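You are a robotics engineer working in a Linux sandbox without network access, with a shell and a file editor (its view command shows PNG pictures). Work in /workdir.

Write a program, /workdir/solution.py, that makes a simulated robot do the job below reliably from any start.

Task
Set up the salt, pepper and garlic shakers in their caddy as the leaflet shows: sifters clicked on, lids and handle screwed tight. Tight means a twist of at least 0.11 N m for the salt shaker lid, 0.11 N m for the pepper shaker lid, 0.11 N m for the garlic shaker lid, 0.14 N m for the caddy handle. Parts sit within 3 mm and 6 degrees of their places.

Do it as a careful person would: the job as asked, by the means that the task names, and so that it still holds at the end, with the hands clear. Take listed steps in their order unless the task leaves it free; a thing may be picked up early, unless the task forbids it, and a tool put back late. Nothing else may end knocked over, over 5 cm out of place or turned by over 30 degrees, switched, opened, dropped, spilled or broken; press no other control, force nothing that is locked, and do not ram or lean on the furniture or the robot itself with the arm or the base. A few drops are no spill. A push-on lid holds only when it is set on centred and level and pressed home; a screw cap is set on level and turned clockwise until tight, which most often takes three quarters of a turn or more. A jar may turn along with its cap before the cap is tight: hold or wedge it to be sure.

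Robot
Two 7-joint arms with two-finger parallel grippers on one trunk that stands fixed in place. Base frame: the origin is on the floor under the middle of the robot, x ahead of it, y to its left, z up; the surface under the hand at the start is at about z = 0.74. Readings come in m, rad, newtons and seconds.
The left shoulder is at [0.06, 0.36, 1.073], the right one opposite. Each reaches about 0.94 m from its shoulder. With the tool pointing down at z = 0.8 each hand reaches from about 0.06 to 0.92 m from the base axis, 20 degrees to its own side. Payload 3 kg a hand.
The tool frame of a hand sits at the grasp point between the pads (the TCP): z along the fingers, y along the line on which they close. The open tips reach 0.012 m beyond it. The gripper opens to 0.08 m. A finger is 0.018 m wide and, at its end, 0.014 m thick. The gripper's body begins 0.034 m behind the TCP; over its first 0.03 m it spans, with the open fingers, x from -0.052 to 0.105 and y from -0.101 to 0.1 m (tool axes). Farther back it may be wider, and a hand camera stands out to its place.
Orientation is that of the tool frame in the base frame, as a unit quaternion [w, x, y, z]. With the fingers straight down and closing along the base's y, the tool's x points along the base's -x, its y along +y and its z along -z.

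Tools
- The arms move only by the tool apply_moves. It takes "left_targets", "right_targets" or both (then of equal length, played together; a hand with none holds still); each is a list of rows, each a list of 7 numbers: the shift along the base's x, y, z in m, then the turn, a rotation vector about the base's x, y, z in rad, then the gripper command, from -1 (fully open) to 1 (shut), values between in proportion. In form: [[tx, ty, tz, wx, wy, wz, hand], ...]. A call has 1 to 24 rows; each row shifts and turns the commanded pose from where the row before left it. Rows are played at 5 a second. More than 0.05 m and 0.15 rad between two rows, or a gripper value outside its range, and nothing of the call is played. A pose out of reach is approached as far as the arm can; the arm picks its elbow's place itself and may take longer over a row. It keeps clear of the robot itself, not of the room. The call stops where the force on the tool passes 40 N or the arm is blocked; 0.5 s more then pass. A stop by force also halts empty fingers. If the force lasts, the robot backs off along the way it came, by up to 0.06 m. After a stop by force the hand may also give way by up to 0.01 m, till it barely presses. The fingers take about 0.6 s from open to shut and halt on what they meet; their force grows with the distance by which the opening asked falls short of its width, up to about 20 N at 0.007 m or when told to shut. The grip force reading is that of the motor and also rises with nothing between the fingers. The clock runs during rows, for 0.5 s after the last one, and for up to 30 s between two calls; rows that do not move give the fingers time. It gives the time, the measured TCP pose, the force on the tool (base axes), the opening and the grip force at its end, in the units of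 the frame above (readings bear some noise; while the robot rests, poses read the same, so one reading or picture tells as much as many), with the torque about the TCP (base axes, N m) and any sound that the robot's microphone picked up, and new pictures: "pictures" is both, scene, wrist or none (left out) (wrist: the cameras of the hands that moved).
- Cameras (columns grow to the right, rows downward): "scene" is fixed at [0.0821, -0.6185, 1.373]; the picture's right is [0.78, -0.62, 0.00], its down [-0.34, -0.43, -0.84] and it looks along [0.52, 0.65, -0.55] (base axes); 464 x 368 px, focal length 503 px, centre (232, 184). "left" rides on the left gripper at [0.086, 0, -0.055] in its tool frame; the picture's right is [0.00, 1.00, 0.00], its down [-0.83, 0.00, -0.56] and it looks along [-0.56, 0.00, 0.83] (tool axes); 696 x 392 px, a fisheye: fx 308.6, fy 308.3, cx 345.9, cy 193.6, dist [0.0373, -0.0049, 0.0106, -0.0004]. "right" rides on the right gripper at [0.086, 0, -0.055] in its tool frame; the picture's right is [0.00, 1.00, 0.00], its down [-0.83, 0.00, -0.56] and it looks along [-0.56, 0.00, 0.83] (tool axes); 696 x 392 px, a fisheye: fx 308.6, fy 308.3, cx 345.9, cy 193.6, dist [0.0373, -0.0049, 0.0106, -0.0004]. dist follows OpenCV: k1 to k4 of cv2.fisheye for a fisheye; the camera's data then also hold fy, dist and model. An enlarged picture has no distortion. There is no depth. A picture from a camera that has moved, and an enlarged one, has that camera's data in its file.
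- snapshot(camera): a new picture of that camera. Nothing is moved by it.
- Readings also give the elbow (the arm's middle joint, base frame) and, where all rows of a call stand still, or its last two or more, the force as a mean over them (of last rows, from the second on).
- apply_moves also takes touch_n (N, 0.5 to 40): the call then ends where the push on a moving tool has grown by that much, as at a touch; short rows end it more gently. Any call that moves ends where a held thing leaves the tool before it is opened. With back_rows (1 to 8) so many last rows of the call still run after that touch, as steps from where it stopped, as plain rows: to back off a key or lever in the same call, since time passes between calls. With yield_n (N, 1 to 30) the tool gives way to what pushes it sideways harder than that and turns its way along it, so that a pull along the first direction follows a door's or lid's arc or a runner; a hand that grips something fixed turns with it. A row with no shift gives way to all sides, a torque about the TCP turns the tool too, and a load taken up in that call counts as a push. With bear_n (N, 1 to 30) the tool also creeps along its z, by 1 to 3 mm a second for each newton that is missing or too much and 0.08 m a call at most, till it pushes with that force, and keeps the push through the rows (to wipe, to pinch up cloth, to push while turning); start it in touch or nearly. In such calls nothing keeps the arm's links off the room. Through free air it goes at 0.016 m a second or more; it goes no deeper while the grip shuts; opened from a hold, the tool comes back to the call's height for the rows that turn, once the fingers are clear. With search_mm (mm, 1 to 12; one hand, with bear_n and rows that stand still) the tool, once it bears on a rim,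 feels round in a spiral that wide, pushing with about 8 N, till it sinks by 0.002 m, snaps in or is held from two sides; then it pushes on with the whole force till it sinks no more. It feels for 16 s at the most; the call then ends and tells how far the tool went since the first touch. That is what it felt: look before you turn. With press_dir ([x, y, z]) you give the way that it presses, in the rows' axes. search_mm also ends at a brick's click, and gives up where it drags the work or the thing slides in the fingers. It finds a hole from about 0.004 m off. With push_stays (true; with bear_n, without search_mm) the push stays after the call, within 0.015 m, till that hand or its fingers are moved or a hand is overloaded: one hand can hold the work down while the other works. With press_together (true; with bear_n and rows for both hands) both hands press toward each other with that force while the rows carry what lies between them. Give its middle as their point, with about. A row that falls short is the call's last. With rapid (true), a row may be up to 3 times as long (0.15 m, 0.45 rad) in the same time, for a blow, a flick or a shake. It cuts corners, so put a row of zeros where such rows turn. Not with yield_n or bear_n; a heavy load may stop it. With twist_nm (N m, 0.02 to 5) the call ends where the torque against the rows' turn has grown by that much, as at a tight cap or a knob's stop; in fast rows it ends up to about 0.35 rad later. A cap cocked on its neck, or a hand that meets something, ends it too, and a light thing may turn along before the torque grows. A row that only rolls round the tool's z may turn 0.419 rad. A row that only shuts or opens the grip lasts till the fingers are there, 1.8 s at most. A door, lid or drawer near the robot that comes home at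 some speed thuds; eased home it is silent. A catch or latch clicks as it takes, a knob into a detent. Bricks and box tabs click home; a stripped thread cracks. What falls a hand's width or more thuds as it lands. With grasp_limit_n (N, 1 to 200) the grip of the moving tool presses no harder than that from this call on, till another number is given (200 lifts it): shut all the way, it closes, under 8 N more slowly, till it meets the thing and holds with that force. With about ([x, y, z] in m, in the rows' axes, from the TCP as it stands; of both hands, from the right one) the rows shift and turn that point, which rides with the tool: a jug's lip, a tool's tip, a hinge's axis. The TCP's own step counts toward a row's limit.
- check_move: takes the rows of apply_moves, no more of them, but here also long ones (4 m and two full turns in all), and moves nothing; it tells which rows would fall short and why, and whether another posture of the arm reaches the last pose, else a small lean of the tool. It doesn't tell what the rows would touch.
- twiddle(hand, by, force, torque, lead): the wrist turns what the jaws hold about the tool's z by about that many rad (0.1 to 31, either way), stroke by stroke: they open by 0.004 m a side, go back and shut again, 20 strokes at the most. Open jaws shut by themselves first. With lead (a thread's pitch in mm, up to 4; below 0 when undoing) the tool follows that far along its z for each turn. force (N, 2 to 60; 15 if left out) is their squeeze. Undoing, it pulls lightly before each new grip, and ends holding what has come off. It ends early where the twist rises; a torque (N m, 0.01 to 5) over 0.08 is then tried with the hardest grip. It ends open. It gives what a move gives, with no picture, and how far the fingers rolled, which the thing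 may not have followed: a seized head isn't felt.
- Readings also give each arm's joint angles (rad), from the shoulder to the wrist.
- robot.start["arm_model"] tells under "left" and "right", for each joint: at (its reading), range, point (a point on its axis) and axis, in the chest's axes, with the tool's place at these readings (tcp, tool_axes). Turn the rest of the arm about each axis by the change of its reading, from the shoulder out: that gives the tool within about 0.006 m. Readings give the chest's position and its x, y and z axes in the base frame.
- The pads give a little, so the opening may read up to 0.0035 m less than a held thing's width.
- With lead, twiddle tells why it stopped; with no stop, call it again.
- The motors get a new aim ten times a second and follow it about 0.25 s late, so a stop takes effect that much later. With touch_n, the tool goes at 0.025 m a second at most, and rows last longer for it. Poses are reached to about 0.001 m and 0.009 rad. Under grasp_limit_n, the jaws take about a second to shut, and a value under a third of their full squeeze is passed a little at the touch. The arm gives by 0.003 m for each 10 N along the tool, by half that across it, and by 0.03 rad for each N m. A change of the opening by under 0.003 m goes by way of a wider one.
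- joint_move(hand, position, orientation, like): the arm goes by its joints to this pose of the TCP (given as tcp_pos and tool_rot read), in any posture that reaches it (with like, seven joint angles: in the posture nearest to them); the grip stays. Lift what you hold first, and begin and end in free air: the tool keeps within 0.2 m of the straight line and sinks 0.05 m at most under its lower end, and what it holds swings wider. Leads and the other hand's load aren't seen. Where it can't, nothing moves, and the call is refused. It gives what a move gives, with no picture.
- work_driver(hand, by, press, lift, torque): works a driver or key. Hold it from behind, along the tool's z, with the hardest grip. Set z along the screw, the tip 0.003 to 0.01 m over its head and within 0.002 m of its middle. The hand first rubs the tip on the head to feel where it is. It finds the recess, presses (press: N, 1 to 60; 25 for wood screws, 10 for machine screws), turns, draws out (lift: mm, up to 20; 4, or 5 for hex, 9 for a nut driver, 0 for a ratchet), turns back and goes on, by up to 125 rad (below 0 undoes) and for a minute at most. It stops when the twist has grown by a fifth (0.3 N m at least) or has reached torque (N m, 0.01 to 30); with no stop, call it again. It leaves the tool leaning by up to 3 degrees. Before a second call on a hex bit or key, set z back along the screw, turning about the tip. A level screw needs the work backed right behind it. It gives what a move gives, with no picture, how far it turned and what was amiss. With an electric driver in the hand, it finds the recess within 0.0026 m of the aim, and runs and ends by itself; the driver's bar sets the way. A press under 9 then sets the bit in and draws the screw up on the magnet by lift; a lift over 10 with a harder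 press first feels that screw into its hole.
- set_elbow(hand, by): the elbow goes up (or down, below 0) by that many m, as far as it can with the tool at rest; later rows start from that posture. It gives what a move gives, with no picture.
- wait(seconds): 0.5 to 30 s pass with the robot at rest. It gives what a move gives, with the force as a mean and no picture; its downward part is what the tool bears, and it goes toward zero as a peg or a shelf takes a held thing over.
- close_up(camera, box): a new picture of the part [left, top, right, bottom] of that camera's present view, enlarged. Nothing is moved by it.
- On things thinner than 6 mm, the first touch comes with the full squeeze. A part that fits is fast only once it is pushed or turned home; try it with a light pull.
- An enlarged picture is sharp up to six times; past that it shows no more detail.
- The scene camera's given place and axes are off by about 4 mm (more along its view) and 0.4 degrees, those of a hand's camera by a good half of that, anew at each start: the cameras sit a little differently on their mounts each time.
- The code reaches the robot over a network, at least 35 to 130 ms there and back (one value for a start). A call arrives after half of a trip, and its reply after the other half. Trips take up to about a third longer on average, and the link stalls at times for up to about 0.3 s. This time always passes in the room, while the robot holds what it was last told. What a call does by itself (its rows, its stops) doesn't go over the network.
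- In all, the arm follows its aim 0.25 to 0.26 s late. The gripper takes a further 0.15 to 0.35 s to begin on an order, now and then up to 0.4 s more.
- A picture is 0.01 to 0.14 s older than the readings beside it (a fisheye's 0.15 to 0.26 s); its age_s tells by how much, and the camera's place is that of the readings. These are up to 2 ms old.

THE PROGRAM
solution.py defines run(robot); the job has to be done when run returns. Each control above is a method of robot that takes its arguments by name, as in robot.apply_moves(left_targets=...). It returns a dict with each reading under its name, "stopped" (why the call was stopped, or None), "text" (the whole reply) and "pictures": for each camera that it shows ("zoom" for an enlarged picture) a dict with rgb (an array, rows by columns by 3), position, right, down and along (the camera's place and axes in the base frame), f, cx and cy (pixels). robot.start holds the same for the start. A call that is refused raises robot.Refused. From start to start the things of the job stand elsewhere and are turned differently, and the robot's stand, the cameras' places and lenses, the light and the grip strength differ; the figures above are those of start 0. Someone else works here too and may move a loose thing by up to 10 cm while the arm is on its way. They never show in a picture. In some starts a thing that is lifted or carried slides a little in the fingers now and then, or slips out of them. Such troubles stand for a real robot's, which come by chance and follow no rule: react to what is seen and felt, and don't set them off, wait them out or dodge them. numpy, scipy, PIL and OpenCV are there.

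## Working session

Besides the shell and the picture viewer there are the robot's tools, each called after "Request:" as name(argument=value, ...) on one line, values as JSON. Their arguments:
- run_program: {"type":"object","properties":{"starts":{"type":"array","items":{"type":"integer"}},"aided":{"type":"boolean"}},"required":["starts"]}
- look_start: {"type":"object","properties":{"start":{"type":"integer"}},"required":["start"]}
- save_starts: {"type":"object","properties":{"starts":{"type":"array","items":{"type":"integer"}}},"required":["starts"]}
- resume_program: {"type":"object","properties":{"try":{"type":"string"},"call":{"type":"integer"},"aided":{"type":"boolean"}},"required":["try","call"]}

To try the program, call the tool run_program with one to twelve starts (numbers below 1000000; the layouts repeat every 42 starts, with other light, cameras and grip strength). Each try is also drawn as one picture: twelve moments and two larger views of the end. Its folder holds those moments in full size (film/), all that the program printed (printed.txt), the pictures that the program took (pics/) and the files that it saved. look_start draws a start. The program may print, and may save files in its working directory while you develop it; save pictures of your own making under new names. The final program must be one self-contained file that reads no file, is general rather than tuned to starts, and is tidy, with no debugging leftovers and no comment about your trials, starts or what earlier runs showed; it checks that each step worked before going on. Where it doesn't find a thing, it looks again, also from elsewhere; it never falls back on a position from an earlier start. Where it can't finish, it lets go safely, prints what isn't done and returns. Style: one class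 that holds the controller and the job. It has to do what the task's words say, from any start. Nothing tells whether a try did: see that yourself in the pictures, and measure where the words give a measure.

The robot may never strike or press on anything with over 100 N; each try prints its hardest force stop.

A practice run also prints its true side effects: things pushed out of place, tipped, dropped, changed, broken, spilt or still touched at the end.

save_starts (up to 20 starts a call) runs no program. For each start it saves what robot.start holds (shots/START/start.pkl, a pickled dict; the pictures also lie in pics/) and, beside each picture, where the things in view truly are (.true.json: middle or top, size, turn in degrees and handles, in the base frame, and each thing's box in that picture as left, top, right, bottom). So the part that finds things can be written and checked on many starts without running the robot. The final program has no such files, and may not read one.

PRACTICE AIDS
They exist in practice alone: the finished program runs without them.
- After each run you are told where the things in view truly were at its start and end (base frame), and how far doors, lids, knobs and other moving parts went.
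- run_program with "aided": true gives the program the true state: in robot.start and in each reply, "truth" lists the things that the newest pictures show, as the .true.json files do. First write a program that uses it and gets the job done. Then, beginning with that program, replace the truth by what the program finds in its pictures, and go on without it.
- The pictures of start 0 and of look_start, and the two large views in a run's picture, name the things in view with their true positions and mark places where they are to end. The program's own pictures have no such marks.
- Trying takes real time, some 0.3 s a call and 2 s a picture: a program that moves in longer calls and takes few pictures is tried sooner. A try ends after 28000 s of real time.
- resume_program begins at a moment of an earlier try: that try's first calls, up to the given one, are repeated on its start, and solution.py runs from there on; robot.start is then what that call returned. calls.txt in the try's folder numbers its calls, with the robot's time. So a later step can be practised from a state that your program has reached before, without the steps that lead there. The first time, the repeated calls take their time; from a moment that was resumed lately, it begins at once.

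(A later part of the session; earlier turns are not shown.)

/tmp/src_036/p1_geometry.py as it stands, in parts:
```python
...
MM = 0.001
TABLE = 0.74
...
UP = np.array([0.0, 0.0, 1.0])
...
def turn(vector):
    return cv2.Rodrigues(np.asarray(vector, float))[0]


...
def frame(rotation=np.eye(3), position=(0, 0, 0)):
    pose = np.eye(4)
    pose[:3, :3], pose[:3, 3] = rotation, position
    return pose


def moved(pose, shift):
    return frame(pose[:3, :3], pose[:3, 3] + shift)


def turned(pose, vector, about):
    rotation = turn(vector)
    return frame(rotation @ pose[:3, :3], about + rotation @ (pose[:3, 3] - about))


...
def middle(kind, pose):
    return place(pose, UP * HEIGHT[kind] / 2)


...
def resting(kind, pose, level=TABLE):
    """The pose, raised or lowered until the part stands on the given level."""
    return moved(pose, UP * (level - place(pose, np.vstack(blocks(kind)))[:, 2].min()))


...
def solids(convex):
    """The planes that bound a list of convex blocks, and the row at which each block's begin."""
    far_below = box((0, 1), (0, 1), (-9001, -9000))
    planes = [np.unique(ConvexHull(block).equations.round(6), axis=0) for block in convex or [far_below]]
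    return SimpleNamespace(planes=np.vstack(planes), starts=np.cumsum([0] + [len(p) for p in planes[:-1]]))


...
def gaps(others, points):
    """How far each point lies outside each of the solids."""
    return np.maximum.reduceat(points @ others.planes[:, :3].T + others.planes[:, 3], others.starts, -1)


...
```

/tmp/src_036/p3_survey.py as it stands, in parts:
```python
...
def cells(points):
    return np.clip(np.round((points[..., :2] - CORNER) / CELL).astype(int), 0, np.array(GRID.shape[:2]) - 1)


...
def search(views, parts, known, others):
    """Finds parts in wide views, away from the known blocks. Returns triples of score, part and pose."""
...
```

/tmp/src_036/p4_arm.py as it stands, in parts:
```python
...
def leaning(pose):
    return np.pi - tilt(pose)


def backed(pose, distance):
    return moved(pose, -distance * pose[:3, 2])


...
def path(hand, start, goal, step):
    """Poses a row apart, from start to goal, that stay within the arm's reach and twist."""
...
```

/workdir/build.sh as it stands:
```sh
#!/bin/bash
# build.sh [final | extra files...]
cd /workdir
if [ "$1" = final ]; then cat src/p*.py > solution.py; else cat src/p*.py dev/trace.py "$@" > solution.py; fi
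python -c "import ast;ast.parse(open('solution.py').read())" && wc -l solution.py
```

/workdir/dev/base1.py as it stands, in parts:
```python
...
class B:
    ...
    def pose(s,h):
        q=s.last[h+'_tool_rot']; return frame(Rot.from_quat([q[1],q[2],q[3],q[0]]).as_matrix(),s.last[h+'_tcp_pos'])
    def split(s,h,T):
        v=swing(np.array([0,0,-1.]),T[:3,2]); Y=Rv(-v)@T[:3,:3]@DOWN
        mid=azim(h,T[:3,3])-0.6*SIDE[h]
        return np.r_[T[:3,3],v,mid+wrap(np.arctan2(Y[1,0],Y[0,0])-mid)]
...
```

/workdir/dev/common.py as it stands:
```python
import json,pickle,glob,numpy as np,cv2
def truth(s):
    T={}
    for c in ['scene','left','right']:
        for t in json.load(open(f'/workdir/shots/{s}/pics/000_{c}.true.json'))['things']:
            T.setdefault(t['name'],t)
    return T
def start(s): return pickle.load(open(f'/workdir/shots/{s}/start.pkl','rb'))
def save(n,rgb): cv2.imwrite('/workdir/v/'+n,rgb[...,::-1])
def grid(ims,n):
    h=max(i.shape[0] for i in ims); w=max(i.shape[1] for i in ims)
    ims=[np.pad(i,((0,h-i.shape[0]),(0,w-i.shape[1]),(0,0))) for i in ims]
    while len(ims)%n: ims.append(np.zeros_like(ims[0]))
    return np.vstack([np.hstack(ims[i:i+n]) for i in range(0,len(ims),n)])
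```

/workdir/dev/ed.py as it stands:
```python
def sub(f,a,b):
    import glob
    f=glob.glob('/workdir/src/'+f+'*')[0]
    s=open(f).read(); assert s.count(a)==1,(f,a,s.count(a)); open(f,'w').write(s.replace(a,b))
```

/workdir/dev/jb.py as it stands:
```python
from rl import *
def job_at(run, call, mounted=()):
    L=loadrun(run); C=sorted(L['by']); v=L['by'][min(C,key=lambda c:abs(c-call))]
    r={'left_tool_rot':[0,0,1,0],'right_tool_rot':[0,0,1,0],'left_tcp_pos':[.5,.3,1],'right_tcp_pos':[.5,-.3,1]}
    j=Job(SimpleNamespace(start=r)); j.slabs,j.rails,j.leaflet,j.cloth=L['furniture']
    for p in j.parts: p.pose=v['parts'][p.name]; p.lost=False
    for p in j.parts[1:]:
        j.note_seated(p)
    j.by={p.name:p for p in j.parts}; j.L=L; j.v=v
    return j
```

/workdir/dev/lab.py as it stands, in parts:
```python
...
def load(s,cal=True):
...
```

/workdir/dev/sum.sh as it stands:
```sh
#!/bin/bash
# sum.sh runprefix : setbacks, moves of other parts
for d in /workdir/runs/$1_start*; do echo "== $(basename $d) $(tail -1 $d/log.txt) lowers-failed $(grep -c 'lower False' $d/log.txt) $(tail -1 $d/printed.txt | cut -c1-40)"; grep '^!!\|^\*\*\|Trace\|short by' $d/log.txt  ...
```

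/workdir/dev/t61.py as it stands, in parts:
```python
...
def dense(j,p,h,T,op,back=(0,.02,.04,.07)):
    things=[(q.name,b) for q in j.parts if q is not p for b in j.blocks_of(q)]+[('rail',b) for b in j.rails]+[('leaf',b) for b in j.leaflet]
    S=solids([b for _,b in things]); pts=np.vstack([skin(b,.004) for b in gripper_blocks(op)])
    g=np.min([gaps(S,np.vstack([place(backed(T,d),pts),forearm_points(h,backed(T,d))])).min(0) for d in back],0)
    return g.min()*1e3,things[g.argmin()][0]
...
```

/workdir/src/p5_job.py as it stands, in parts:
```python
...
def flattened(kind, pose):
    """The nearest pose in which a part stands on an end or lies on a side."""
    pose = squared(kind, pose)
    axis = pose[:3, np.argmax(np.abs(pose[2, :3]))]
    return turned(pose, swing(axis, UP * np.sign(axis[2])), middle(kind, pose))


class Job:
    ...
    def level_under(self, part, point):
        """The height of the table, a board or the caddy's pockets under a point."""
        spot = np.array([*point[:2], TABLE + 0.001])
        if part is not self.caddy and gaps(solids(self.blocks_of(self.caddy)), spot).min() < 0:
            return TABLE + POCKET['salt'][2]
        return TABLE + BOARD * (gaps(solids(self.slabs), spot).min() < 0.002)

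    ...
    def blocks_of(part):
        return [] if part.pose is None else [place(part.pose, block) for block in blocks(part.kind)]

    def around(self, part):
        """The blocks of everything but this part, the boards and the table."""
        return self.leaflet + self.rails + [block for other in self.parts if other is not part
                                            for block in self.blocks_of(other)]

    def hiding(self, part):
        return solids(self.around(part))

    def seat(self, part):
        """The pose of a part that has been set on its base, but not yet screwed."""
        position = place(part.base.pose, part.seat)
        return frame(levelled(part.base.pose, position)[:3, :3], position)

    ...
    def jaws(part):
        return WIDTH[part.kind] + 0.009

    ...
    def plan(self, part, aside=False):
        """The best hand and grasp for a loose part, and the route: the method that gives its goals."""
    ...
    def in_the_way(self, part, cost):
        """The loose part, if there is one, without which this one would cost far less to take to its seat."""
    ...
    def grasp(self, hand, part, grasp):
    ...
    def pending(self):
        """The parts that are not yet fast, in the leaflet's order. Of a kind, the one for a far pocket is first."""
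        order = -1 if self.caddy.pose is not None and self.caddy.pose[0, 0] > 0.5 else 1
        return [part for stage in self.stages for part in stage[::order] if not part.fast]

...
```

```bash
cd /workdir && cat > dev/t72.py <<'E'
# how often a part that has been shifted by up to 10 cm has no grasp
from jb import *
import re
runs={}
for f in sorted(glob.glob('/workdir/runs/03[2356]*/log.pkl')):
    r=f.split('/')[-2]; runs[int(re.search(r'start(\d+)',r)[1])%42]=r
def scene(s):
    j=job_at(runs[s],13)
    for p in j.parts: p.mounted=p.fast=False
    return j
def clearance(j,p):
    pts=np.vstack([np.vstack([b,(b[:,None]+b[None]).reshape(-1,3)/2]) for b in j.blocks_of(p)])
    a=gaps(j.hiding(p),pts).min()
    b=gaps(solids(j.blocks_of(p)),np.vstack(j.around(p))).min()
    return min(a,b),pts
if __name__=='__main__':
    half=int(sys.argv[1]); K=int(sys.argv[2]); out=[]
    for s in range(half,42,2):
        rng=np.random.default_rng(s); j=scene(s)
        for p in j.pending():
            P0=p.pose; lying=abs(P0[2,2])<.5
            for k in range(K*(6 if lying else 1)):
                for _ in range(60):
                    a=rng.uniform(0,2*np.pi); d=rng.uniform(.035,.1)*np.array([np.cos(a),np.sin(a),0])
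                    P=moved(flattened(p.kind,P0),d); lv=j.level_under(p,middle(p.kind,P))
                    p.pose=resting(p.kind,P,lv); g,pts=clearance(j,p)
                    on=gaps(solids(j.slabs),np.c_[pts[:,:2],np.full(len(pts),TABLE+.001)]).min(1)<0
                    if g>.01 and (on.all() or not on.any()) and (j.cloth[tuple(cells(pts).T)]<=TABLE).all() and abs(lv-j.level_under(p,middle(p.kind,P0)))<.001: break
                else: continue
                m=middle(p.kind,p.pose)
                if m[0]<.68 and not lying and g>.03: out.append((s,p.name,p.pose,0,None,lying)); continue
                pl=j.plan(p); ob=j.in_the_way(p,pl.cost) if pl.cost>40 else None
                out.append((s,p.name,p.pose,pl.cost,ob and ob.name,lying))
                if pl.cost>40: print(s,p.name,m,'lying' if lying else '','gap %.0f'%(g*1e3),'leaf %.0f'%(1e3*gaps(solids(j.leaflet),pts).min()),'cost %.0f'%pl.cost,ob and ob.name,flush=True)
            p.pose=moved(j.seat(p),-UP*.002); p.mounted=True
        pickle.dump(out,open(f'/tmp/mc{half}.pkl','wb'))
    print('done',len(out))
E
cd dev && (OMP_NUM_THREADS=1 timeout 1500 python t72.py 0 3 > /tmp/mc0.txt 2>&1 &) ; OMP_NUM_THREADS=1 timeout 560 python t72.py 1 3 > /tmp/mc1.txt 2>&1; cat /tmp/mc0.txt /tmp/mc1.txt
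```

```text
4 pepper shaker [0.8437 0.1041 0.763 ] lying gap 17 leaf 17 cost 70 None
4 pepper shaker [0.8465 0.091  0.763 ] lying gap 13 leaf 14 cost 70 None
4 pepper shaker [0.8433 0.0989 0.763 ] lying gap 17 leaf 17 cost 70 None
4 pepper shaker [0.8498 0.0893 0.763 ] lying gap 12 leaf 12 cost 70 None
1 caddy handle [ 0.6465 -0.4336  0.755 ] lying gap 106 leaf 227 cost 50 None
9 salt sifter [ 0.9804 -0.3669  0.7455]  gap 65 leaf 65 cost 70 None
11 pepper shaker lid [ 0.9722 -0.1843  0.7535]  gap 29 leaf 29 cost 70 None
```

```bash
cd /workdir; ps aux | grep t72 | grep -v grep | wc -l; cat /tmp/mc0.txt /tmp/mc1.txt; python - <<'E'
import pickle,collections
for h in (0,1):
    o=pickle.load(open(f'/tmp/mc{h}.pkl','rb')); print(h,len(o),'up to layout',o[-1][0], 'lying',sum(x[5] for x in o))
E
md5sum solution.py
```

```text
0
4 pepper shaker [0.8437 0.1041 0.763 ] lying gap 17 leaf 17 cost 70 None
4 pepper shaker [0.8465 0.091  0.763 ] lying gap 13 leaf 14 cost 70 None
4 pepper shaker [0.8433 0.0989 0.763 ] lying gap 17 leaf 17 cost 70 None
4 pepper shaker [0.8498 0.0893 0.763 ] lying gap 12 leaf 12 cost 70 None
10 caddy handle [ 0.6399 -0.4561  0.755 ] lying gap 119 leaf 208 cost 41 None
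16 pepper sifter [0.9193 0.0285 0.7455]  gap 10 leaf 10 cost 70 None
18 pepper sifter [ 0.8969 -0.114   0.7455]  gap 12 leaf 12 cost 70 None
22 pepper shaker [0.8355 0.1046 0.763 ] lying gap 17 leaf 20 cost 70 None
22 pepper shaker [0.8388 0.1034 0.763 ] lying gap 17 leaf 17 cost 70 None
22 pepper shaker [0.8429 0.0967 0.763 ] lying gap 13 leaf 13 cost 70 None
22 pepper shaker [0.8418 0.1165 0.763 ] lying gap 14 leaf 14 cost 70 None
22 pepper shaker [0.8462 0.1302 0.763 ] lying gap 10 leaf 10 cost 70 None
22 pepper shaker [0.8348 0.123  0.763 ] lying gap 19 leaf 20 cost 70 None
22 pepper shaker [0.8341 0.1201 0.763 ] lying gap 17 leaf 21 cost 70 None
22 pepper shaker [0.8403 0.1112 0.763 ] lying gap 15 leaf 15 cost 70 None
22 pepper shaker [0.8387 0.0878 0.763 ] lying gap 14 leaf 17 cost 70 None
22 pepper shaker [0.8438 0.1272 0.763 ] lying gap 12 leaf 12 cost 70 None
22 pepper shaker [0.8292 0.1121 0.763 ] lying gap 12 leaf 25 cost 51 None
22 pepper shaker [0.8442 0.0837 0.763 ] lying gap 12 leaf 12 cost 70 None
22 pepper shaker [0.8439 0.1087 0.763 ] lying gap 12 leaf 12 cost 70 None
22 pepper shaker [0.8356 0.125  0.763 ] lying gap 19 leaf 19 cost 70 None
22 pepper shaker [0.8359 0.1066 0.763 ] lying gap 18 leaf 19 cost 70 None
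22 pepper shaker [0.8444 0.1058 0.763 ] lying gap 12 leaf 12 cost 70 None
28 salt shaker lid [ 0.8655 -0.0312  0.7535]  gap 50 leaf 50 cost 47 None
1 caddy handle [ 0.6465 -0.4336  0.755 ] lying gap 106 leaf 227 cost 50 None
9 salt sifter [ 0.9804 -0.3669  0.7455]  gap 65 leaf 65 cost 70 None
11 pepper shaker lid [ 0.9722 -0.1843  0.7535]  gap 29 leaf 29 cost 70 None
0 656 up to layout 32 lying 176
1 240 up to layout 13 lying 36
79a42dc67f7f74f14d7dad31060f1e9c  solution.py
```

```bash
cd /workdir && python - <<'E'
import sys; sys.path.insert(0,'dev')
from ed import sub
sub('p4', """        rolled = [(frame(turn(UP * roll)) @ at(height, 25 * abs(roll)), 30 * abs(roll))
                  for roll in (-0.16, -0.08, 0.08, 0.16) for height in (65, 28)]
        return [(at(65), 0), (at(46), 0), (at(28), 0.3), *rolled]
""", """        options = [(at(65), 0), (at(46), 0), (at(28), 0.3)]
        for height, roll, sense in product((65, 28), (0.08, 0.16, 0.26, 0.36), (1, -1)):
            high = at(height, 28 * roll)
            options.append((backed(turned(high, UP * roll * sense, high[:3, 3]), 25 * roll * MM), 30 * roll))
        return options
""")
E
cat > dev/t73.py <<'E'
from t72 import *
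cases=[c for h in (0,1) for c in pickle.load(open(f'/tmp/mc{h}.pkl','rb')) if c[3]>40]
def setup(s,name,P):
    j=scene(s)
    for p in j.pending():
        if p.name==name: p.pose=P; return j,p
        p.pose=moved(j.seat(p),-UP*.002); p.mounted=True
if __name__=='__main__':
  from t61 import dense
  for s,name,P,c0,_,ly in cases[int(sys.argv[1])::2]:
    j,p=setup(s,name,P)
    if p.kind!='jar': continue
    t=time.time(); pl=j.plan(p); t=time.time()-t; ob=j.in_the_way(p,pl.cost); o=''
    if pl.hand:
        T=p.pose@pl.grasp; o=f'{pl.hand} {pl.route.__name__} h{pl.grasp[2,3]*1e3:.0f} roll{np.arcsin(T[2,1]):.2f} lean{np.degrees(leaning(T)):.0f} gap {dense(j,p,pl.hand,T,j.jaws(p))}'
    print(s,name,middle(p.kind,P),'%.0f -> %.1f'%(c0,pl.cost),o,'aside',ob and ob.name,'%.1fs'%t,flush=True)
E
cd dev; (OMP_NUM_THREADS=1 timeout 500 python t73.py 0 > /tmp/a0.txt 2>&1 &) ; OMP_NUM_THREADS=1 timeout 500 python t73.py 1 > /tmp/a1.txt 2>&1; sleep 20; cat /tmp/a0.txt /tmp/a1.txt | cut -c1-200
```

```text
4 pepper shaker [0.8437 0.1041 0.763 ] 70 -> 26.0 left lying_goals h65 roll0.36 lean21 gap (np.float64(11.504270081289903), 'caddy') aside None 2.2s
4 pepper shaker [0.8433 0.0989 0.763 ] 70 -> 26.0 left lying_goals h28 roll0.36 lean21 gap (np.float64(15.725798757912413), 'leaf') aside None 1.9s
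22 pepper shaker [0.8388 0.1034 0.763 ] 70 -> 34.7 left lying_goals h24 roll0.26 lean21 gap (np.float64(3.1135768327964497), 'pepper shaker lid') aside None 1.8s
22 pepper shaker [0.8418 0.1165 0.763 ] 70 -> 29.7 left lying_goals h26 roll0.36 lean22 gap (np.float64(6.1858397991491065), 'salt shaker') aside None 1.8s
22 pepper shaker [0.8348 0.123  0.763 ] 70 -> 26.5 left lying_goals h26 roll0.26 lean17 gap (np.float64(8.331213562424612), 'salt shaker') aside None 2.1s
22 pepper shaker [0.8403 0.1112 0.763 ] 70 -> 31.0 left lying_goals h26 roll0.26 lean17 gap (np.float64(4.3062958003081135), 'leaf') aside None 1.9s
22 pepper shaker [0.8438 0.1272 0.763 ] 70 -> 27.9 left lying_goals h28 roll0.36 lean21 gap (np.float64(10.261936545201467), 'salt shaker') aside None 2.1s
22 pepper shaker [0.8442 0.0837 0.763 ] 70 -> 32.2 left lying_goals h67 roll0.36 lean22 gap (np.float64(4.94634210006395), 'leaf') aside None 1.8s
22 pepper shaker [0.8356 0.125  0.763 ] 70 -> 26.1 left lying_goals h26 roll0.26 lean17 gap (np.float64(8.506430741480663), 'leaf') aside None 2.0s
22 pepper shaker [0.8444 0.1058 0.763 ] 70 -> 31.4 left lying_goals h23 roll0.36 lean25 gap (np.float64(6.53321812437091), 'pepper shaker lid') aside None 1.8s
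4 pepper shaker [0.8465 0.091  0.763 ] 70 -> 26.2 left lying_goals h28 roll0.36 lean21 gap (np.float64(12.911205802320469), 'leaf') aside None 1.9s
4 pepper shaker [0.8498 0.0893 0.763 ] 70 -> 26.7 left lying_goals h30 roll0.36 lean22 gap (np.float64(12.476724966191178), 'leaf') aside None 1.6s
22 pepper shaker [0.8355 0.1046 0.763 ] 70 -> 34.3 left lying_goals h24 roll0.26 lean21 gap (np.float64(1.3108047340746332), 'pepper shaker lid') aside None 1.8s
22 pepper shaker [0.8429 0.0967 0.763 ] 70 -> 35.9 left lying_goals h21 roll-0.36 lean30 gap (np.float64(4.489773503491001), 'pepper shaker lid') aside None 1.7s
22 pepper shaker [0.8462 0.1302 0.763 ] 70 -> 27.8 left lying_goals h28 roll0.36 lean21 gap (np.float64(9.889679330014722), 'leaf') aside None 1.8s
22 pepper shaker [0.8341 0.1201 0.763 ] 70 -> 27.1 left lying_goals h26 roll0.26 lean17 gap (np.float64(6.491149814435548), 'pepper shaker lid') aside None 2.1s
22 pepper shaker [0.8387 0.0878 0.763 ] 70 -> 33.9 left lying_goals h67 roll0.36 lean22 gap (np.float64(0.7879344612143624), 'caddy') aside None 1.7s
22 pepper shaker [0.8292 0.1121 0.763 ] 51 -> 33.4 left lying_goals h24 roll0.26 lean21 gap (np.float64(2.1917806961559982), 'pepper shaker lid') aside None 2.1s
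22 pepper shaker [0.8439 0.1087 0.763 ] 70 -> 30.9 left lying_goals h23 roll0.36 lean25 gap (np.float64(6.803909146632425), 'pepper shaker lid') aside None 1.9s
22 pepper shaker [0.8359 0.1066 0.763 ] 70 -> 31.6 left lying_goals h24 roll0.26 lean21 gap (np.float64(3.063714565431308), 'pepper shaker lid') aside None 2.0s
```

```bash
cd /workdir && ./build.sh
```

```text
1867 solution.py
```

Request:
run_program(starts=[232,274,256])

```text
start 232: the program ran to its end; ended at 805 s after 293 calls; force stops 0; side effects: none; picture: runs/039_start232/film.png
truly, at the start (base frame, m): iron caddy middle [0.68, 0.09, 0.762], turned -94.0 degrees; salt shaker middle [0.781, 0.305, 0.795], turned 128.0 degrees; pepper shaker middle [0.814, 0.156, 0.763], turned 5.0 degrees; garlic shaker middle [0.543, 0.179, 0.786], turned 174.0 degrees; salt sifter middle [0.556, -0.04, 0.745], turned -54.0 degrees; salt shaker lid middle [0.578, -0.216, 0.761], turned -175.0 degrees; pepper sifter middle [0.622, -0.158, 0.754], turned 98.0 degrees; pepper shaker lid middle [0.774, 0.102, 0.753], turned 5.0 degrees; garlic sifter middle [0.818, 0.009, 0.745], turned -125.0 degrees; garlic shaker lid middle [0.746, -0.184, 0.762], turned -122.0 degrees; caddy handle middle [0.748, -0.302, 0.801], turned -154.0 degrees; shaker jar board middle [0.726, 0.288, 0.759], turned -90.0 degrees; shaker lid board middle [0.72, -0.147, 0.759], turned -90.0 degrees; teal towel middle [0.784, 0.503, 0.765], its own corners [[0.908, 0.478, 0.744], [0.811, 0.512, 0.741], [0.658, 0.552, 0.741], [0.808, 0.578, 0.741]], 19% lying open; orange t-shirt middle [0.826, -0.383, 0.772], its own corners (two of the hem, then the upper outer ends) [[0.819, -0.304, 0.741], [0.828, -0.376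, 0.741], [0.726, -0.431, 0.741], [0.901, -0.328, 0.741]], the middle of its top edge [0.802, -0.467, 0.745], 20% lying open
truly, at the end (base frame, m): iron caddy middle [0.682, 0.09, 0.762], turned -93.0 degrees; salt shaker middle [0.676, 0.162, 0.797], turned 88.0 degrees; pepper shaker middle [0.673, 0.091, 0.797], turned -4.0 degrees; garlic shaker middle [0.67, 0.018, 0.797], turned 178.0 degrees; salt shaker lid middle [0.676, 0.162, 0.836], turned -98.0 degrees; pepper shaker lid middle [0.673, 0.091, 0.836], turned -102.0 degrees; garlic shaker lid middle [0.67, 0.018, 0.836], turned 56.0 degrees; caddy handle middle [0.733, 0.087, 0.832], turned -105.0 degrees
The shakers are in the caddy, the sifters are on, and the lids and the handle are tight.

start 274: the program ran to its end; ended at 800 s after 287 calls; force stops 0; side effects: none; picture: runs/039_start274/film.png
truly, at the start (base frame, m): iron caddy middle [0.68, 0.09, 0.762], turned -94.0 degrees; salt shaker middle [0.781, 0.305, 0.795], turned 128.0 degrees; pepper shaker middle [0.814, 0.156, 0.763], turned 5.0 degrees; garlic shaker middle [0.543, 0.179, 0.786], turned 174.0 degrees; salt sifter middle [0.556, -0.04, 0.745], turned -54.0 degrees; salt shaker lid middle [0.578, -0.216, 0.761], turned -175.0 degrees; pepper sifter middle [0.622, -0.158, 0.754], turned 98.0 degrees; pepper shaker lid middle [0.774, 0.102, 0.753], turned 5.0 degrees; garlic sifter middle [0.818, 0.009, 0.745], turned -125.0 degrees; garlic shaker lid middle [0.746, -0.184, 0.762], turned -122.0 degrees; caddy handle middle [0.748, -0.302, 0.801], turned -154.0 degrees; shaker jar board middle [0.726, 0.288, 0.759], turned -90.0 degrees; shaker lid board middle [0.72, -0.147, 0.759],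 turned -90.0 degrees; orange t-shirt middle [0.826, -0.383, 0.772], its own corners (two of the hem, then the upper outer ends) [[0.819, -0.304, 0.741], [0.828, -0.376, 0.741], [0.726, -0.431, 0.741], [0.901, -0.328, 0.741]], the middle of its top edge [0.802, -0.467, 0.745], 20% lying open; teal towel middle [0.784, 0.503, 0.765], its own corners [[0.908, 0.478, 0.744], [0.811, 0.512, 0.741], [0.658, 0.552, 0.741], [0.808, 0.578, 0.741]], 19% lying open
truly, at the end (base frame, m): iron caddy middle [0.68, 0.09, 0.762], turned -94.0 degrees; salt shaker middle [0.677, 0.163, 0.797], turned 86.0 degrees; pepper shaker middle [0.67, 0.091, 0.797], turned -4.0 degrees; garlic shaker middle [0.665, 0.018, 0.797], turned 85.0 degrees; salt shaker lid middle [0.677, 0.163, 0.836], turned -100.0 degrees; pepper shaker lid middle [0.67, 0.091, 0.836], turned -89.0 degrees; garlic shaker lid middle [0.665, 0.018, 0.836], turned 43.0 degrees; caddy handle middle [0.731, 0.086, 0.832], turned -107.0 degrees
The shakers are in the caddy, the sifters are on, and the lids and the handle are tight.

start 256: the program ran to its end; ended at 913 s after 295 calls; force stops 0; side effects: none; picture: runs/039_start256/film.png
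truly, at the start (base frame, m): iron caddy middle [0.63, 0.025, 0.762], turned 6.0 degrees; salt shaker middle [0.696, 0.196, 0.795], turned 108.0 degrees; pepper shaker middle [0.765, 0.095, 0.763], turned -7.0 degrees; garlic shaker middle [0.749, 0.352, 0.786], turned 113.0 degrees; salt sifter middle [0.793, -0.021, 0.745], turned 149.0 degrees; salt shaker lid middle [0.829, 0.012, 0.753], turned 84.0 degrees; pepper sifter middle [0.571, -0.211, 0.75], turned -171.0 degrees; pepper shaker lid middle [0.76, -0.11, 0.762], turned 49.0 degrees; garlic sifter middle [0.657, -0.115, 0.754], turned -35.0 degrees; garlic shaker lid middle [0.649, -0.263, 0.762], turned 100.0 degrees; caddy handle middle [0.566, -0.097, 0.801], turned -9.0 degrees; shaker jar board middle [0.701, 0.235, 0.759], turned -90.0 degrees; shaker lid board middle [0.72, -0.197, 0.759], turned -90.0 degrees; teal towel middle [0.784, 0.453, 0.765], its own corners [[0.908, 0.428, 0.744], [0.811, 0.462, 0.741], [0.658, 0.502, 0.741], [0.808, 0.528, 0.741]], 19% lying open; seasoning leaflet middle [0.985, 0.016, 0.873], turned -89.0 degrees
truly, at the end (base frame, m): iron caddy middle [0.629, 0.026, 0.762], turned 6.0 degrees; salt shaker middle [0.558, 0.01, 0.797], turned 6.0 degrees; pepper shaker middle [0.63, 0.018, 0.797], turned 96.0 degrees; garlic shaker middle [0.702, 0.025, 0.797], turned 96.0 degrees; salt shaker lid middle [0.558, 0.01, 0.836], turned -80.0 degrees; pepper shaker lid middle [0.63, 0.018, 0.836], turned 143.0 degrees; garlic shaker lid middle [0.702, 0.025, 0.836], turned -134.0 degrees; caddy handle middle [0.624, 0.077, 0.832], turned -2.0 degrees
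Setback: the pepper sifter is not where it was.
The shakers are in the caddy, the sifters are on, and the lids and the handle are tight.
```

```bash
cd /workdir; dev/sum.sh 039 200 8; grep -vE "garlic sifter c|refit" runs/039_start232/log.txt | sed -n '/= pepper shaker/,/= garlic shaker/p' | cut -c1-190 | head -90
```

```text
== 039_start232 end 804.7 cpu 155 wall 1244 elbow 0.37 0.37 lowers-failed 0 The shakers are in the caddy, the sifter
== 039_start256 end 913.0 cpu 245 wall 1450 elbow 0.37 0.36 lowers-failed 0 The shakers are in the caddy, the sifter
!! #130 [366] inspect: the pepper sifter is not where it was best 0.43
== 039_start274 end 800.1 cpu 153 wall 1237 elbow 0.36 0.37 lowers-failed 0 The shakers are in the caddy, the sifter
#31 [73] advance ======== pepper shaker
  #31 plan pepper shaker c23.8 left lying_goals h27.4 lam98 lean9 tw-0.50 st0.673  2.3s
  #31 plan pepper shaker c23.7 left lying_goals h27.4 lam98 lean9 tw-0.50 st0.673  2.1s
  #31 plan pepper shaker c23.8 left lying_goals h27.4 lam98 lean9 tw-0.50 st0.673  2.1s
  #31 plan pepper shaker c23.8 left lying_goals h27.4 lam98 lean9 tw-0.50 st0.673  2.0s
  #31 in_the_way -> None  6.2s
#31 [73] approach pepper shaker
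  #34 inspect at(813.8 155.3 763.0) t90.0 s0.73 
  #34 plan pepper shaker c22.6 left lying_goals h27.4 lam98 lean9 tw-0.52 st0.673  2.3s
  #36 inspect at(813.8 155.4 763.0) t90.0 s0.81 
   #37 [101] apply_m left p[0.811, 0.173, 0.7757] F[-0.5, -0.2, 0.1] M[-0.01, -0.02, 0.03] w0.0589 
   #38 [102] apply_m left p[0.8121, 0.1739, 0.7667] F[1.2, 0.5, 0.9] M[0.0, 0.05, -0.02] w0.0589 
  #38 reach_for off(-0.1 0.0 -0.5)  
  #39 set_grip 0.0469  
  #43 measure_held True at(480.5 56.5 916.3) t90.1 tcp-in-part(0.0 -5.6 25.7) axis[-0.9907  0.0009  0.1359] s0.67 
   #45 [116] apply_m left p[0.4844, 0.083, 0.7739] F[0.2, -0.4, -0.7] M[0.01, -0.01, 0.0] w0.0458 
   #46 [118] apply_m left p[0.4769, 0.0808, 0.7682] F[1.0, -0.1, -0.3] M[-0.05, -0.04, 0.03] w0.0458 stopped in row 5 (left hand): touch
  #46 lower True off(-3.1 0.5 -0.4)  
  #47 set_grip 0.0789  
#48 [122] advance ======== pepper shaker
  #48 plan pepper shaker c6.4 left standing_goals h65.0 lam45 lean45 tw0.03 st0.564  2.5s
#48 [122] approach pepper shaker
  #51 inspect at(477.0 59.6 762.5) t88.2 s0.77 
  #51 plan pepper shaker c6.3 left standing_goals h65.0 lam45 lean43 tw0.04 st0.557  2.6s
  #53 inspect at(476.4 59.1 763.6) t87.5 s0.87 
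   #54 [142] apply_m left p[0.4756, 0.0377, 0.7684] F[1.1, 0.2, 0.0] M[-0.02, -0.03, -0.02] w0.0587 
   #55 [143] apply_m left p[0.4767, 0.0394, 0.7659] F[0.6, 0.2, -0.5] M[0.01, 0.01, 0.02] w0.0587 
  #55 reach_for off(0.3 -0.7 1.5)  
  #56 set_grip 0.0458  
  #60 measure_held True at(460.3 -122.7 940.4) t1.9 tcp-in-part(-0.1 -3.9 66.8) axis[-0.7265 -0.0074 -0.6871] s0.75 
   #62 [158] apply_m left p[0.4599, -0.1168, 0.8122] F[0.1, 0.0, -1.3] M[0.02, 0.03, -0.01] w0.0458 
   #63 [160] apply_m left p[0.4604, -0.1144, 0.8077] F[0.6, 0.0, 0.9] M[-0.05, -0.04, -0.01] w0.0458 stopped in row 4 (left hand): touch
  #63 lower True off(0.3 1.7 0.9)  
  #64 set_grip 0.0786  
#65 [163] advance ======== pepper shaker
  #65 plan pepper shaker c1.1 left seat_goals h65.0 lam-0 lean0 tw0.09 st0.538  
#65 [163] approach pepper shaker
   #67 [177] joint_m left p[0.5998, 0.2203, 1.0499] F[-0.7, 0.1, -0.4] M[-0.02, 0.01, 0.01] w0.0547 
  #70 inspect at(460.2 -116.9 786.0) t0.0 s0.73 
  #70 plan pepper shaker c0.5 left seat_goals h65.0 lam-0 lean0 tw0.08 st0.538  
  #72 inspect at(460.1 -116.7 786.3) t0.8 s0.74 
   #73 [186] apply_m left p[0.4603, -0.1173, 0.8136] F[0.4, -0.4, -0.2] M[0.0, -0.01, 0.0] w0.0586 
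   #74 [186] apply_m left p[0.4601, -0.1164, 0.8072] F[-0.4, 0.2, 0.6] M[0.0, 0.02, -0.01] w0.0586 
  #74 reach_for off(0.1 0.6 1.9)  
  #75 set_grip 0.0456  
  #79 measure_held True at(670.1 90.5 940.3) t1.1 tcp-in-part(0.0 0.0 66.9) axis[ 0.0256  0.0002 -0.9997] s0.78 
   #82 [199] apply_m left p[0.6738, 0.0881, 0.8511] F[-0.6, 0.3, -1.6] M[-0.01, -0.01, 0.01] w0.0456 
   #83 [201] apply_m left p[0.6689, 0.0917, 0.843] F[2.8, -0.7, -0.4] M[0.0, -0.14, 0.05] w0.0456 stopped in row 7 (left hand): touch
   #84 [203] apply_m left p[0.672, 0.0911, 0.818] F[-1.0, 0.6, 0.1] M[-0.01, -0.03, 0.04] w0.0456 stopped in row 10 (left hand): touch
  #84 lower True off(1.4 0.6 0.1)  
  #85 set_grip 0.0787  
  #87 check_seated at(671.8 91.3 797.2) t0.1 misfit(1.4 0.2) True s0.76 
#87 [206] advance ======== garlic shaker
#198 [480] advance ======== pepper shaker lid
  #198 plan pepper shaker lid c4.1 left seat_goals h17.5 lam-0 lean0 tw-1.83 st0.681  2.9s
#198 [480] approach pepper shaker lid
  #201 inspect at(773.6 101.9 753.5) t0.0 s0.81 
  #201 plan pepper shaker lid c3.9 left seat_goals h17.5 lam-0 lean0 tw-1.83 st0.680  3.1s
  #203 inspect at(773.7 101.7 753.5) t0.0 s0.83 
   #204 [496] apply_m left p[0.7726, 0.1025, 0.7638] F[-0.3, -0.2, -0.5] M[-0.01, 0.0, -0.01] w0.0555 
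   #205 [497] apply_m left p[0.7734, 0.102, 0.7583] F[-1.0, -0.7, 0.3] M[-0.01, 0.01, 0.02] w0.0555 
  #205 reach_for off(-0.3 0.3 0.8)  
  #206 set_grip 0.0422  
  #210 measure_held True at(670.0 91.0 908.8) t1.1 tcp-in-part(-0.6 -0.2 18.8) axis[-0.024   0.008  -0.9997] s0.73 
   #213 [508] apply_m left p[0.6723, 0.09, 0.8688] F[-0.7, -0.2, 0.4] M[0.03, -0.01, 0.0] w0.0415 
   #214 [509] apply_m left p[0.6718, 0.0923, 0.8626] F[1.1, 0.5, -0.6] M[0.01, 0.01, 0.01] w0.0415 stopped in row 5 (left hand): touch
   #215 [511] apply_m left p[0.6698, 0.092, 0.8453] F[-0.3, -0.1, 0.5] M[0.06, 0.04, -0.01] w0.0415 stopped in row 7 (left hand): touch
  #215 lower True off(-1.2 0.5 -0.7)  
  #216 set_grip 0.0795  
  #218 check_seated at(671.6 89.9 841.1) t1.0 misfit(0.2 0.4) True s0.81 
#218 [514] advance ======== pepper shaker lid
  #218 plan_fastening left lean0 tw-0.63 st0.581  
   #222 [519] apply_m left p[0.6715, 0.0901, 0.8547] F[-0.5, 0.5, 0.7] M[0.0, 0.01, 0.03] w0.0519 
   #223 [520] apply_m left p[0.6717, 0.0884, 0.8439] F[0.5, 0.4, 0.9] M[0.02, 0.0, -0.02] w0.0519 
  #223 reach_for off(0.2 -1.5 -0.8)  
   #224 [573] twiddle left p[0.6711, 0.09, 0.8394] F[-0.1, 0.1, 0.2] M[-0.01, -0.02, -0.01] w0.0641 the twist at the wrist rose to the torque asked for fingers rolled: 9.355 strokes: 6
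  #226 check_seated at(670.7 90.9 836.1) t0.4 misfit(0.2 -4.6) True s0.84 
  #226 fasten fast True s0.84 
#226 [574] advance ======== garlic shaker lid
```

```bash
cd /workdir; wc -l solution.py; sed -n '36,54p' runs/038_start232/calls.txt | tr '\n' ';'; tail -3 runs/038_start232/calls.txt
```

```text
1867 solution.py
36 94.9 s close_up;37 95.9 s apply_moves;38 97.5 s apply_moves;39 101.7 s apply_moves;40 101.8 s snapshot;41 118.8 s apply_moves;42 118.9 s close_up;43 121.0 s joint_move;44 124.4 s apply_moves;45 124.5 s snapshot;46 124.5 s snapshot;47 127.9 s apply_moves;48 128.0 s snapshot;49 128.1 s snapshot;50 132.3 s apply_moves;51 132.4 s snapshot;52 132.4 s snapshot;53 164.4 s apply_moves;54 166.5 s joint_move;139 521.2 s apply_moves
140 524.0 s joint_move
141 526.1 s joint_move
```

Request:
resume_program(try="038_start232", call=141)

```text
start 232: the program ran to its end; ended at 1603 s after 355 calls; force stops 0; side effects: none; picture: runs/040_start232/film.png
truly, at the start (base frame, m): iron caddy middle [0.68, 0.09, 0.762], turned -94.0 degrees; salt shaker middle [0.781, 0.305, 0.795], turned 128.0 degrees; pepper shaker middle [0.814, 0.156, 0.763], turned 5.0 degrees; garlic shaker middle [0.543, 0.179, 0.786], turned 174.0 degrees; salt sifter middle [0.556, -0.04, 0.745], turned -54.0 degrees; salt shaker lid middle [0.578, -0.216, 0.761], turned -175.0 degrees; pepper sifter middle [0.622, -0.158, 0.754], turned 98.0 degrees; pepper shaker lid middle [0.774, 0.102, 0.753], turned 5.0 degrees; garlic sifter middle [0.818, 0.009, 0.745], turned -125.0 degrees; garlic shaker lid middle [0.746, -0.184, 0.762], turned -122.0 degrees; caddy handle middle [0.748, -0.302, 0.801], turned -154.0 degrees; shaker jar board middle [0.726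, 0.288, 0.759], turned -90.0 degrees; shaker lid board middle [0.72, -0.147, 0.759], turned -90.0 degrees; teal towel middle [0.784, 0.503, 0.765], its own corners [[0.908, 0.478, 0.744], [0.811, 0.512, 0.741], [0.658, 0.552, 0.741], [0.808, 0.578, 0.741]], 19% lying open; orange t-shirt middle [0.826, -0.383, 0.772], its own corners (two of the hem, then the upper outer ends) [[0.819, -0.304, 0.741], [0.828, -0.376, 0.741], [0.726, -0.431, 0.741], [0.901, -0.328, 0.741]], the middle of its top edge [0.802, -0.467, 0.745], 20% lying open
truly, at the end (base frame, m): iron caddy middle [0.68, 0.09, 0.762], turned -94.0 degrees; salt shaker middle [0.676, 0.164, 0.797], turned 86.0 degrees; pepper shaker middle [0.671, 0.091, 0.797], turned -3.0 degrees; garlic shaker middle [0.666, 0.018, 0.797], turned 175.0 degrees; salt shaker lid middle [0.676, 0.164, 0.836], turned -100.0 degrees; pepper shaker lid middle [0.671, 0.091, 0.836], turned -104.0 degrees; garlic shaker lid middle [0.666, 0.018, 0.836], turned 36.0 degrees; caddy handle middle [0.731, 0.086, 0.832], turned -97.0 degrees
Setback: the fingers met something beside the pepper shaker.
Setback: the fingers met something beside the pepper shaker.
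Setback: the fingers met something beside the pepper shaker.
Setback: the fingers met something beside the pepper shaker.
Setback: the fingers met something beside the pepper shaker.
Setback: the fingers met something beside the pepper shaker.
Setback: the fingers met something beside the pepper shaker.
Setback: the fingers did not close on the pepper shaker.
Setback: the fingers met something beside the pepper shaker.
The shakers are in the caddy, the sifters are on, and the lids and the handle are tight.
```

```bash
cd /workdir; grep -vE "garlic sifter c|refit|joint_m" runs/040_start232/log.txt | sed -n '1,/= garlic shaker/p' | grep -vE "^      |in_the_way|approach" | cut -c1-175 | awk '/ plan /{last=$0; next} /inspect/{ins=$0; next} {if(last){print last; last=""} if(ins){print ins; ins=""} print}' | head -110
```

```text
  #11 survey 
#11 [541] advance ======== salt shaker
#11 [541] advance ======== pepper shaker
  #16 plan pepper shaker c15.0 left lying_goals h28.0 lam-112 lean23 tw2.51 st0.710  2.2s
  #18 inspect at(839.8 126.0 762.0) t88.8 s0.86 
   #19 [585] apply_m left p[0.8394, 0.1646, 0.8119] F[-0.4, 0.4, 0.4] M[0.03, 0.0, -0.01] w0.0508 stopped in row 2 (left hand): touch
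!! #19 [585] reach_for: the fingers met something beside the pepper shaker best 0.00
#21 [588] advance ======== pepper shaker
  #25 plan pepper shaker c14.5 left lying_goals h27.4 lam98 lean9 tw-0.51 st0.705  2.2s
  #27 inspect at(839.9 127.3 763.0) t90.0 s0.80 
   #28 [618] apply_m left p[0.8375, 0.1499, 0.786] F[0.9, 0.3, -0.8] M[0.02, 0.01, 0.0] w0.0586 stopped in row 3 (left hand): touch
!! #28 [618] reach_for: the fingers met something beside the pepper shaker best 0.00
#30 [620] advance ======== pepper shaker
  #34 plan pepper shaker c16.1 left lying_goals h28.0 lam-90 lean5 tw2.69 st0.711  1.7s
  #36 inspect at(840.4 126.8 761.5) t89.2 s0.89 
   #37 [652] apply_m left p[0.8362, 0.1457, 0.7805] F[0.5, 1.2, 0.3] M[0.01, 0.01, 0.0] w0.0588 stopped in row 3 (left hand): touch
!! #37 [652] reach_for: the fingers met something beside the pepper shaker best 0.00
#39 [655] advance ======== pepper shaker
  #42 plan pepper shaker c18.0 left lying_goals h28.0 lam-112 lean23 tw2.50 st0.710  2.2s
  #44 inspect at(840.1 126.4 761.6) t89.1 s0.89 
   #45 [681] apply_m left p[0.8377, 0.1619, 0.799] F[-0.3, -0.2, -0.4] M[-0.04, 0.0, 0.02] w0.0509 stopped in row 2 (left hand): touch
!! #45 [681] reach_for: the fingers met something beside the pepper shaker best 0.00
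#47 [684] advance ======== pepper shaker
  #51 plan pepper shaker c17.5 left lying_goals h27.4 lam98 lean9 tw-0.51 st0.705  1.9s
  #53 inspect at(840.1 127.2 763.0) t90.0 s0.80 
   #54 [713] apply_m left p[0.8353, 0.1465, 0.7741] F[0.1, -0.5, -0.1] M[0.04, 0.01, 0.01] w0.0588 stopped in row 3 (left hand): touch
!! #54 [713] reach_for: the fingers met something beside the pepper shaker best 0.00
#56 [716] advance ======== pepper shaker
  #60 plan pepper shaker c19.1 left lying_goals h28.0 lam-90 lean5 tw2.69 st0.711  2.0s
  #62 inspect at(840.1 126.9 761.9) t89.4 s0.89 
   #63 [747] apply_m left p[0.839, 0.148, 0.7768] F[0.4, -0.7, 0.6] M[0.04, 0.01, -0.03] w0.0587 stopped in row 3 (left hand): touch
!! #63 [747] reach_for: the fingers met something beside the pepper shaker best 0.00
#65 [750] advance ======== pepper shaker
  #68 plan pepper shaker c22.7 left lying_goals h24.6 lam-142 lean53 tw2.17 st0.698  2.0s
  #70 inspect at(839.9 126.6 763.0) t90.0 s0.78 
   #71 [775] apply_m left p[0.8366, 0.176, 0.7879] F[-0.7, 0.3, -0.2] M[-0.04, -0.04, -0.03] w0.0506 stopped in row 3 (left hand): touch
!! #71 [775] reach_for: the fingers met something beside the pepper shaker best 0.00
#73 [778] advance ======== pepper shaker
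  #77 plan pepper shaker c23.9 left lying_goals h31.6 lam75 lean21 tw-0.27 st0.701  2.1s
  #79 inspect at(840.5 125.3 760.2) t88.8 s0.81 
   #80 [809] apply_m left p[0.8353, 0.1378, 0.7794] F[-0.9, -0.1, -0.6] M[0.01, 0.0, 0.0] w0.0587 
   #81 [810] apply_m left p[0.8386, 0.1385, 0.7746] F[0.0, -0.5, 0.0] M[-0.02, 0.0, 0.0] w0.0587 
  #81 reach_for off(0.4 -1.4 1.6)  
  #82 set_grip 0.0504  
!! #82 [812] grasp: the fingers did not close on the pepper shaker best 0.00
  #83 set_grip 0.0624  
#85 [817] advance ======== pepper shaker
  #89 plan pepper shaker c26.2 left lying_goals h24.6 lam-142 lean53 tw2.18 st0.698  2.3s
  #91 inspect at(841.0 126.1 763.0) t90.0 s0.83 
   #92 [848] apply_m left p[0.8373, 0.1642, 0.7785] F[0.5, -0.3, -0.2] M[0.01, 0.01, 0.01] w0.0512 stopped in row 3 (left hand): touch
!! #92 [848] reach_for: the fingers met something beside the pepper shaker best 0.00
#94 [851] advance ======== pepper shaker
  #98 plan pepper shaker c26.6 left lying_goals h27.4 lam98 lean9 tw-0.49 st0.705  2.1s
  #100 inspect at(840.9 125.6 761.8) t89.7 s0.80 
   #101 [881] apply_m left p[0.8389, 0.1442, 0.7755] F[0.0, -0.4, 0.0] M[0.01, 0.02, 0.04] w0.0591 
   #102 [882] apply_m left p[0.8398, 0.1434, 0.7669] F[-1.0, -0.1, 1.0] M[0.02, 0.0, -0.02] w0.0591 
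  #102 reach_for off(0.4 -0.7 1.0)  
  #103 set_grip 0.0468  
  #107 measure_held True at(478.0 61.0 919.1) t91.4 tcp-in-part(-0.8 -2.6 31.2) axis[-0.9864  0.0247  0.1627] s0.59 
   #109 [897] apply_m left p[0.48, 0.0764, 0.7743] F[0.0, 0.5, -1.0] M[0.02, 0.0, 0.03] w0.0468 
   #110 [899] apply_m left p[0.483, 0.0742, 0.7659] F[0.2, 0.7, 0.1] M[0.04, 0.0, -0.03] w0.0467 stopped in row 5 (left hand): touch
  #110 lower True off(2.2 -0.6 0.3)  
  #111 set_grip 0.0787  
#112 [902] advance ======== pepper shaker
  #115 plan pepper shaker c6.3 left standing_goals h65.0 lam45 lean43 tw0.02 st0.560  2.7s
  #117 inspect at(482.0 55.7 764.0) t87.2 s0.86 
   #118 [924] apply_m left p[0.4817, 0.0325, 0.7723] F[0.0, 0.1, -0.6] M[-0.03, -0.02, 0.01] w0.059 
   #119 [925] apply_m left p[0.481, 0.0378, 0.7638] F[0.6, -0.1, -0.4] M[0.01, 0.0, 0.0] w0.059 
  #119 reach_for off(-0.6 1.1 -1.1)  
  #120 set_grip 0.0459  
  #124 measure_held True at(461.9 -122.7 939.4) t2.6 tcp-in-part(-0.0 -2.5 65.4) axis[-0.7303 -0.0141 -0.6829] s0.74 
   #126 [940] apply_m left p[0.4589, -0.1179, 0.8136] F[0.0, 0.4, -1.8] M[0.02, 0.0, 0.0] w0.0458 
   #127 [942] apply_m left p[0.4601, -0.1165, 0.8062] F[-0.4, -0.8, 0.0] M[-0.04, 0.02, -0.02] w0.0458 stopped in row 5 (left hand): touch
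  #127 lower True off(0.1 1.0 0.8)  
  #128 set_grip 0.0789  
#129 [945] advance ======== pepper shaker
  #134 plan pepper shaker c0.5 left seat_goals h65.0 lam-0 lean0 tw0.08 st0.538  
  #136 inspect at(460.3 -117.1 786.0) t0.0 s0.82 
   #137 [967] apply_m left p[0.461, -0.1162, 0.8136] F[0.2, -0.2, 0.9] M[0.03, -0.05, 0.0] w0.0589 
   #138 [968] apply_m left p[0.4605, -0.1172, 0.8045] F[-0.5, -0.7, -0.3] M[0.0, -0.01, 0.01] w0.0589 
  #138 reach_for off(0.2 -0.1 -0.5)  
  #139 set_grip 0.0459  
  #143 measure_held True at(673.9 88.5 942.1) t0.1 tcp-in-part(0.0 0.2 64.3) axis[ 0.0069 -0.0048 -1.    ] s0.79 
   #146 [981] apply_m left p[0.6705, 0.0941, 0.8474] F[-0.2, 1.4, -1.1] M[0.02, 0.0, -0.01] w0.0459 
   #147 [984] apply_m left p[0.6715, 0.0891, 0.8158] F[0.2, 2.3, -0.1] M[0.05, 0.04, -0.1] w0.0459 stopped in row 14 (left hand): touch
  #147 lower True off(0.7 -1.3 0.5)  
  #148 set_grip 0.0788  
  #150 check_seated at(670.9 89.9 797.5) t0.0 misfit(0.7 0.5) True s0.74 
#150 [987] advance ======== garlic shaker
```

```bash
cd /workdir/dev && cat > t74.py <<'E'
from rl import *
import re
rows={}
for f in sorted(glob.glob('/workdir/runs/0[34]*/log.pkl')):
    L=pickle.load(open(f,'rb')); r=f.split('/')[-2]; s=int(re.search(r'start(\d+)',r)[1])
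    if 'furniture' not in L: continue
    lf=L['furniture'][2]
    if lf:
        b=lf[0]; foot=(b[0]+b[1])/2; d=b[1]-b[0]
        t=f"{r[:3]}/{s}: {foot[0]*1e3:.0f} {foot[1]*1e3:.0f} {np.degrees(np.arctan2(-d[0],d[1])):.0f}"
    else: t=f'{r[:3]}/{s}: NONE'
    rows.setdefault(s%42,[]).append(t+f" b{len(L['furniture'][0])}")
for k in sorted(rows): print(k,' | '.join(rows[k]))
E
OMP_NUM_THREADS=1 python t74.py | cut -c1-230
```

```text
0 032/168: 840 -65 -3 b2 | 034/0: NONE b0 | 036/210: 840 -62 -3 b2
1 031/127: 846 66 -0 b2 | 032/169: 843 68 -0 b2 | 034/1: NONE b0 | 036/211: 843 67 -0 b2
2 032/170: 843 -24 -0 b2 | 036/212: 843 -25 -0 b2
3 031/129: 843 21 2 b2 | 032/171: 840 20 2 b2 | 036/213: 843 19 2 b2
4 032/172: 888 15 -0 b2 | 036/214: 891 15 -0 b2 | 039/256: 888 17 -0 b2
5 030/131: 843 96 2 b2 | 032/173: 846 103 -0 b2
6 031/132: 838 -74 2 b2 | 032/174: 838 -75 2 b2
7 030/133: 840 40 5 b2 | 032/175: 838 37 5 b2
8 031/134: 886 60 -0 b2 | 032/176: 888 63 -0 b2
9 032/177: 846 -74 -0 b2
10 032/178: 846 25 -0 b2
11 032/179: 896 78 -0 b2
12 031/138: 838 66 -3 b2 | 033/180: 835 64 -3 b2
13 030/139: 836 105 -0 b2 | 033/181: 836 107 -0 b2
14 033/182: 835 115 2 b2
15 031/141: 830 -21 -0 b2 | 033/183: 833 -20 -0 b2
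16 033/184: 948 24 -0 b2
17 033/185: 1090 432 -0 b2
18 033/186: 843 124 2 b2
19 033/187: 843 84 2 b2
20 033/188: 846 -25 -0 b2
21 031/147: 838 40 -3 b2 | 033/189: 840 40 -3 b2
22 031/148: 881 95 -0 b2 | 033/190: 883 92 -0 b2 | 039/232: 883 94 -0 b2 | 039/274: 881 94 -0 b2 | 040/232: 1093 -435 -0 b2
23 033/191: 843 125 -0 b2 | 035/191: 846 124 -0 b2
24 035/192: 830 43 -0 b2
25 035/193: 846 35 -0 b2
26 035/194: 843 -75 -0 b2
27 035/195: 893 -23 -0 b2
28 035/196: 943 25 -0 b2
29 035/197: 833 99 -2 b2
30 035/198: 843 126 -0 b2
31 035/199: 840 32 -0 b2
32 035/200: 891 78 -0 b2
33 035/201: 946 -23 -0 b2
34 035/202: 896 41 -0 b2
35 036/203: 928 5 -0 b2
36 036/204: 943 -39 -0 b2
37 036/205: 846 41 -0 b2
38 036/206: 893 74 -0 b2
39 036/207: 843 45 3 b2
40 036/208: 896 -71 -0 b2
41 036/209: 898 -65 -2 b2
```

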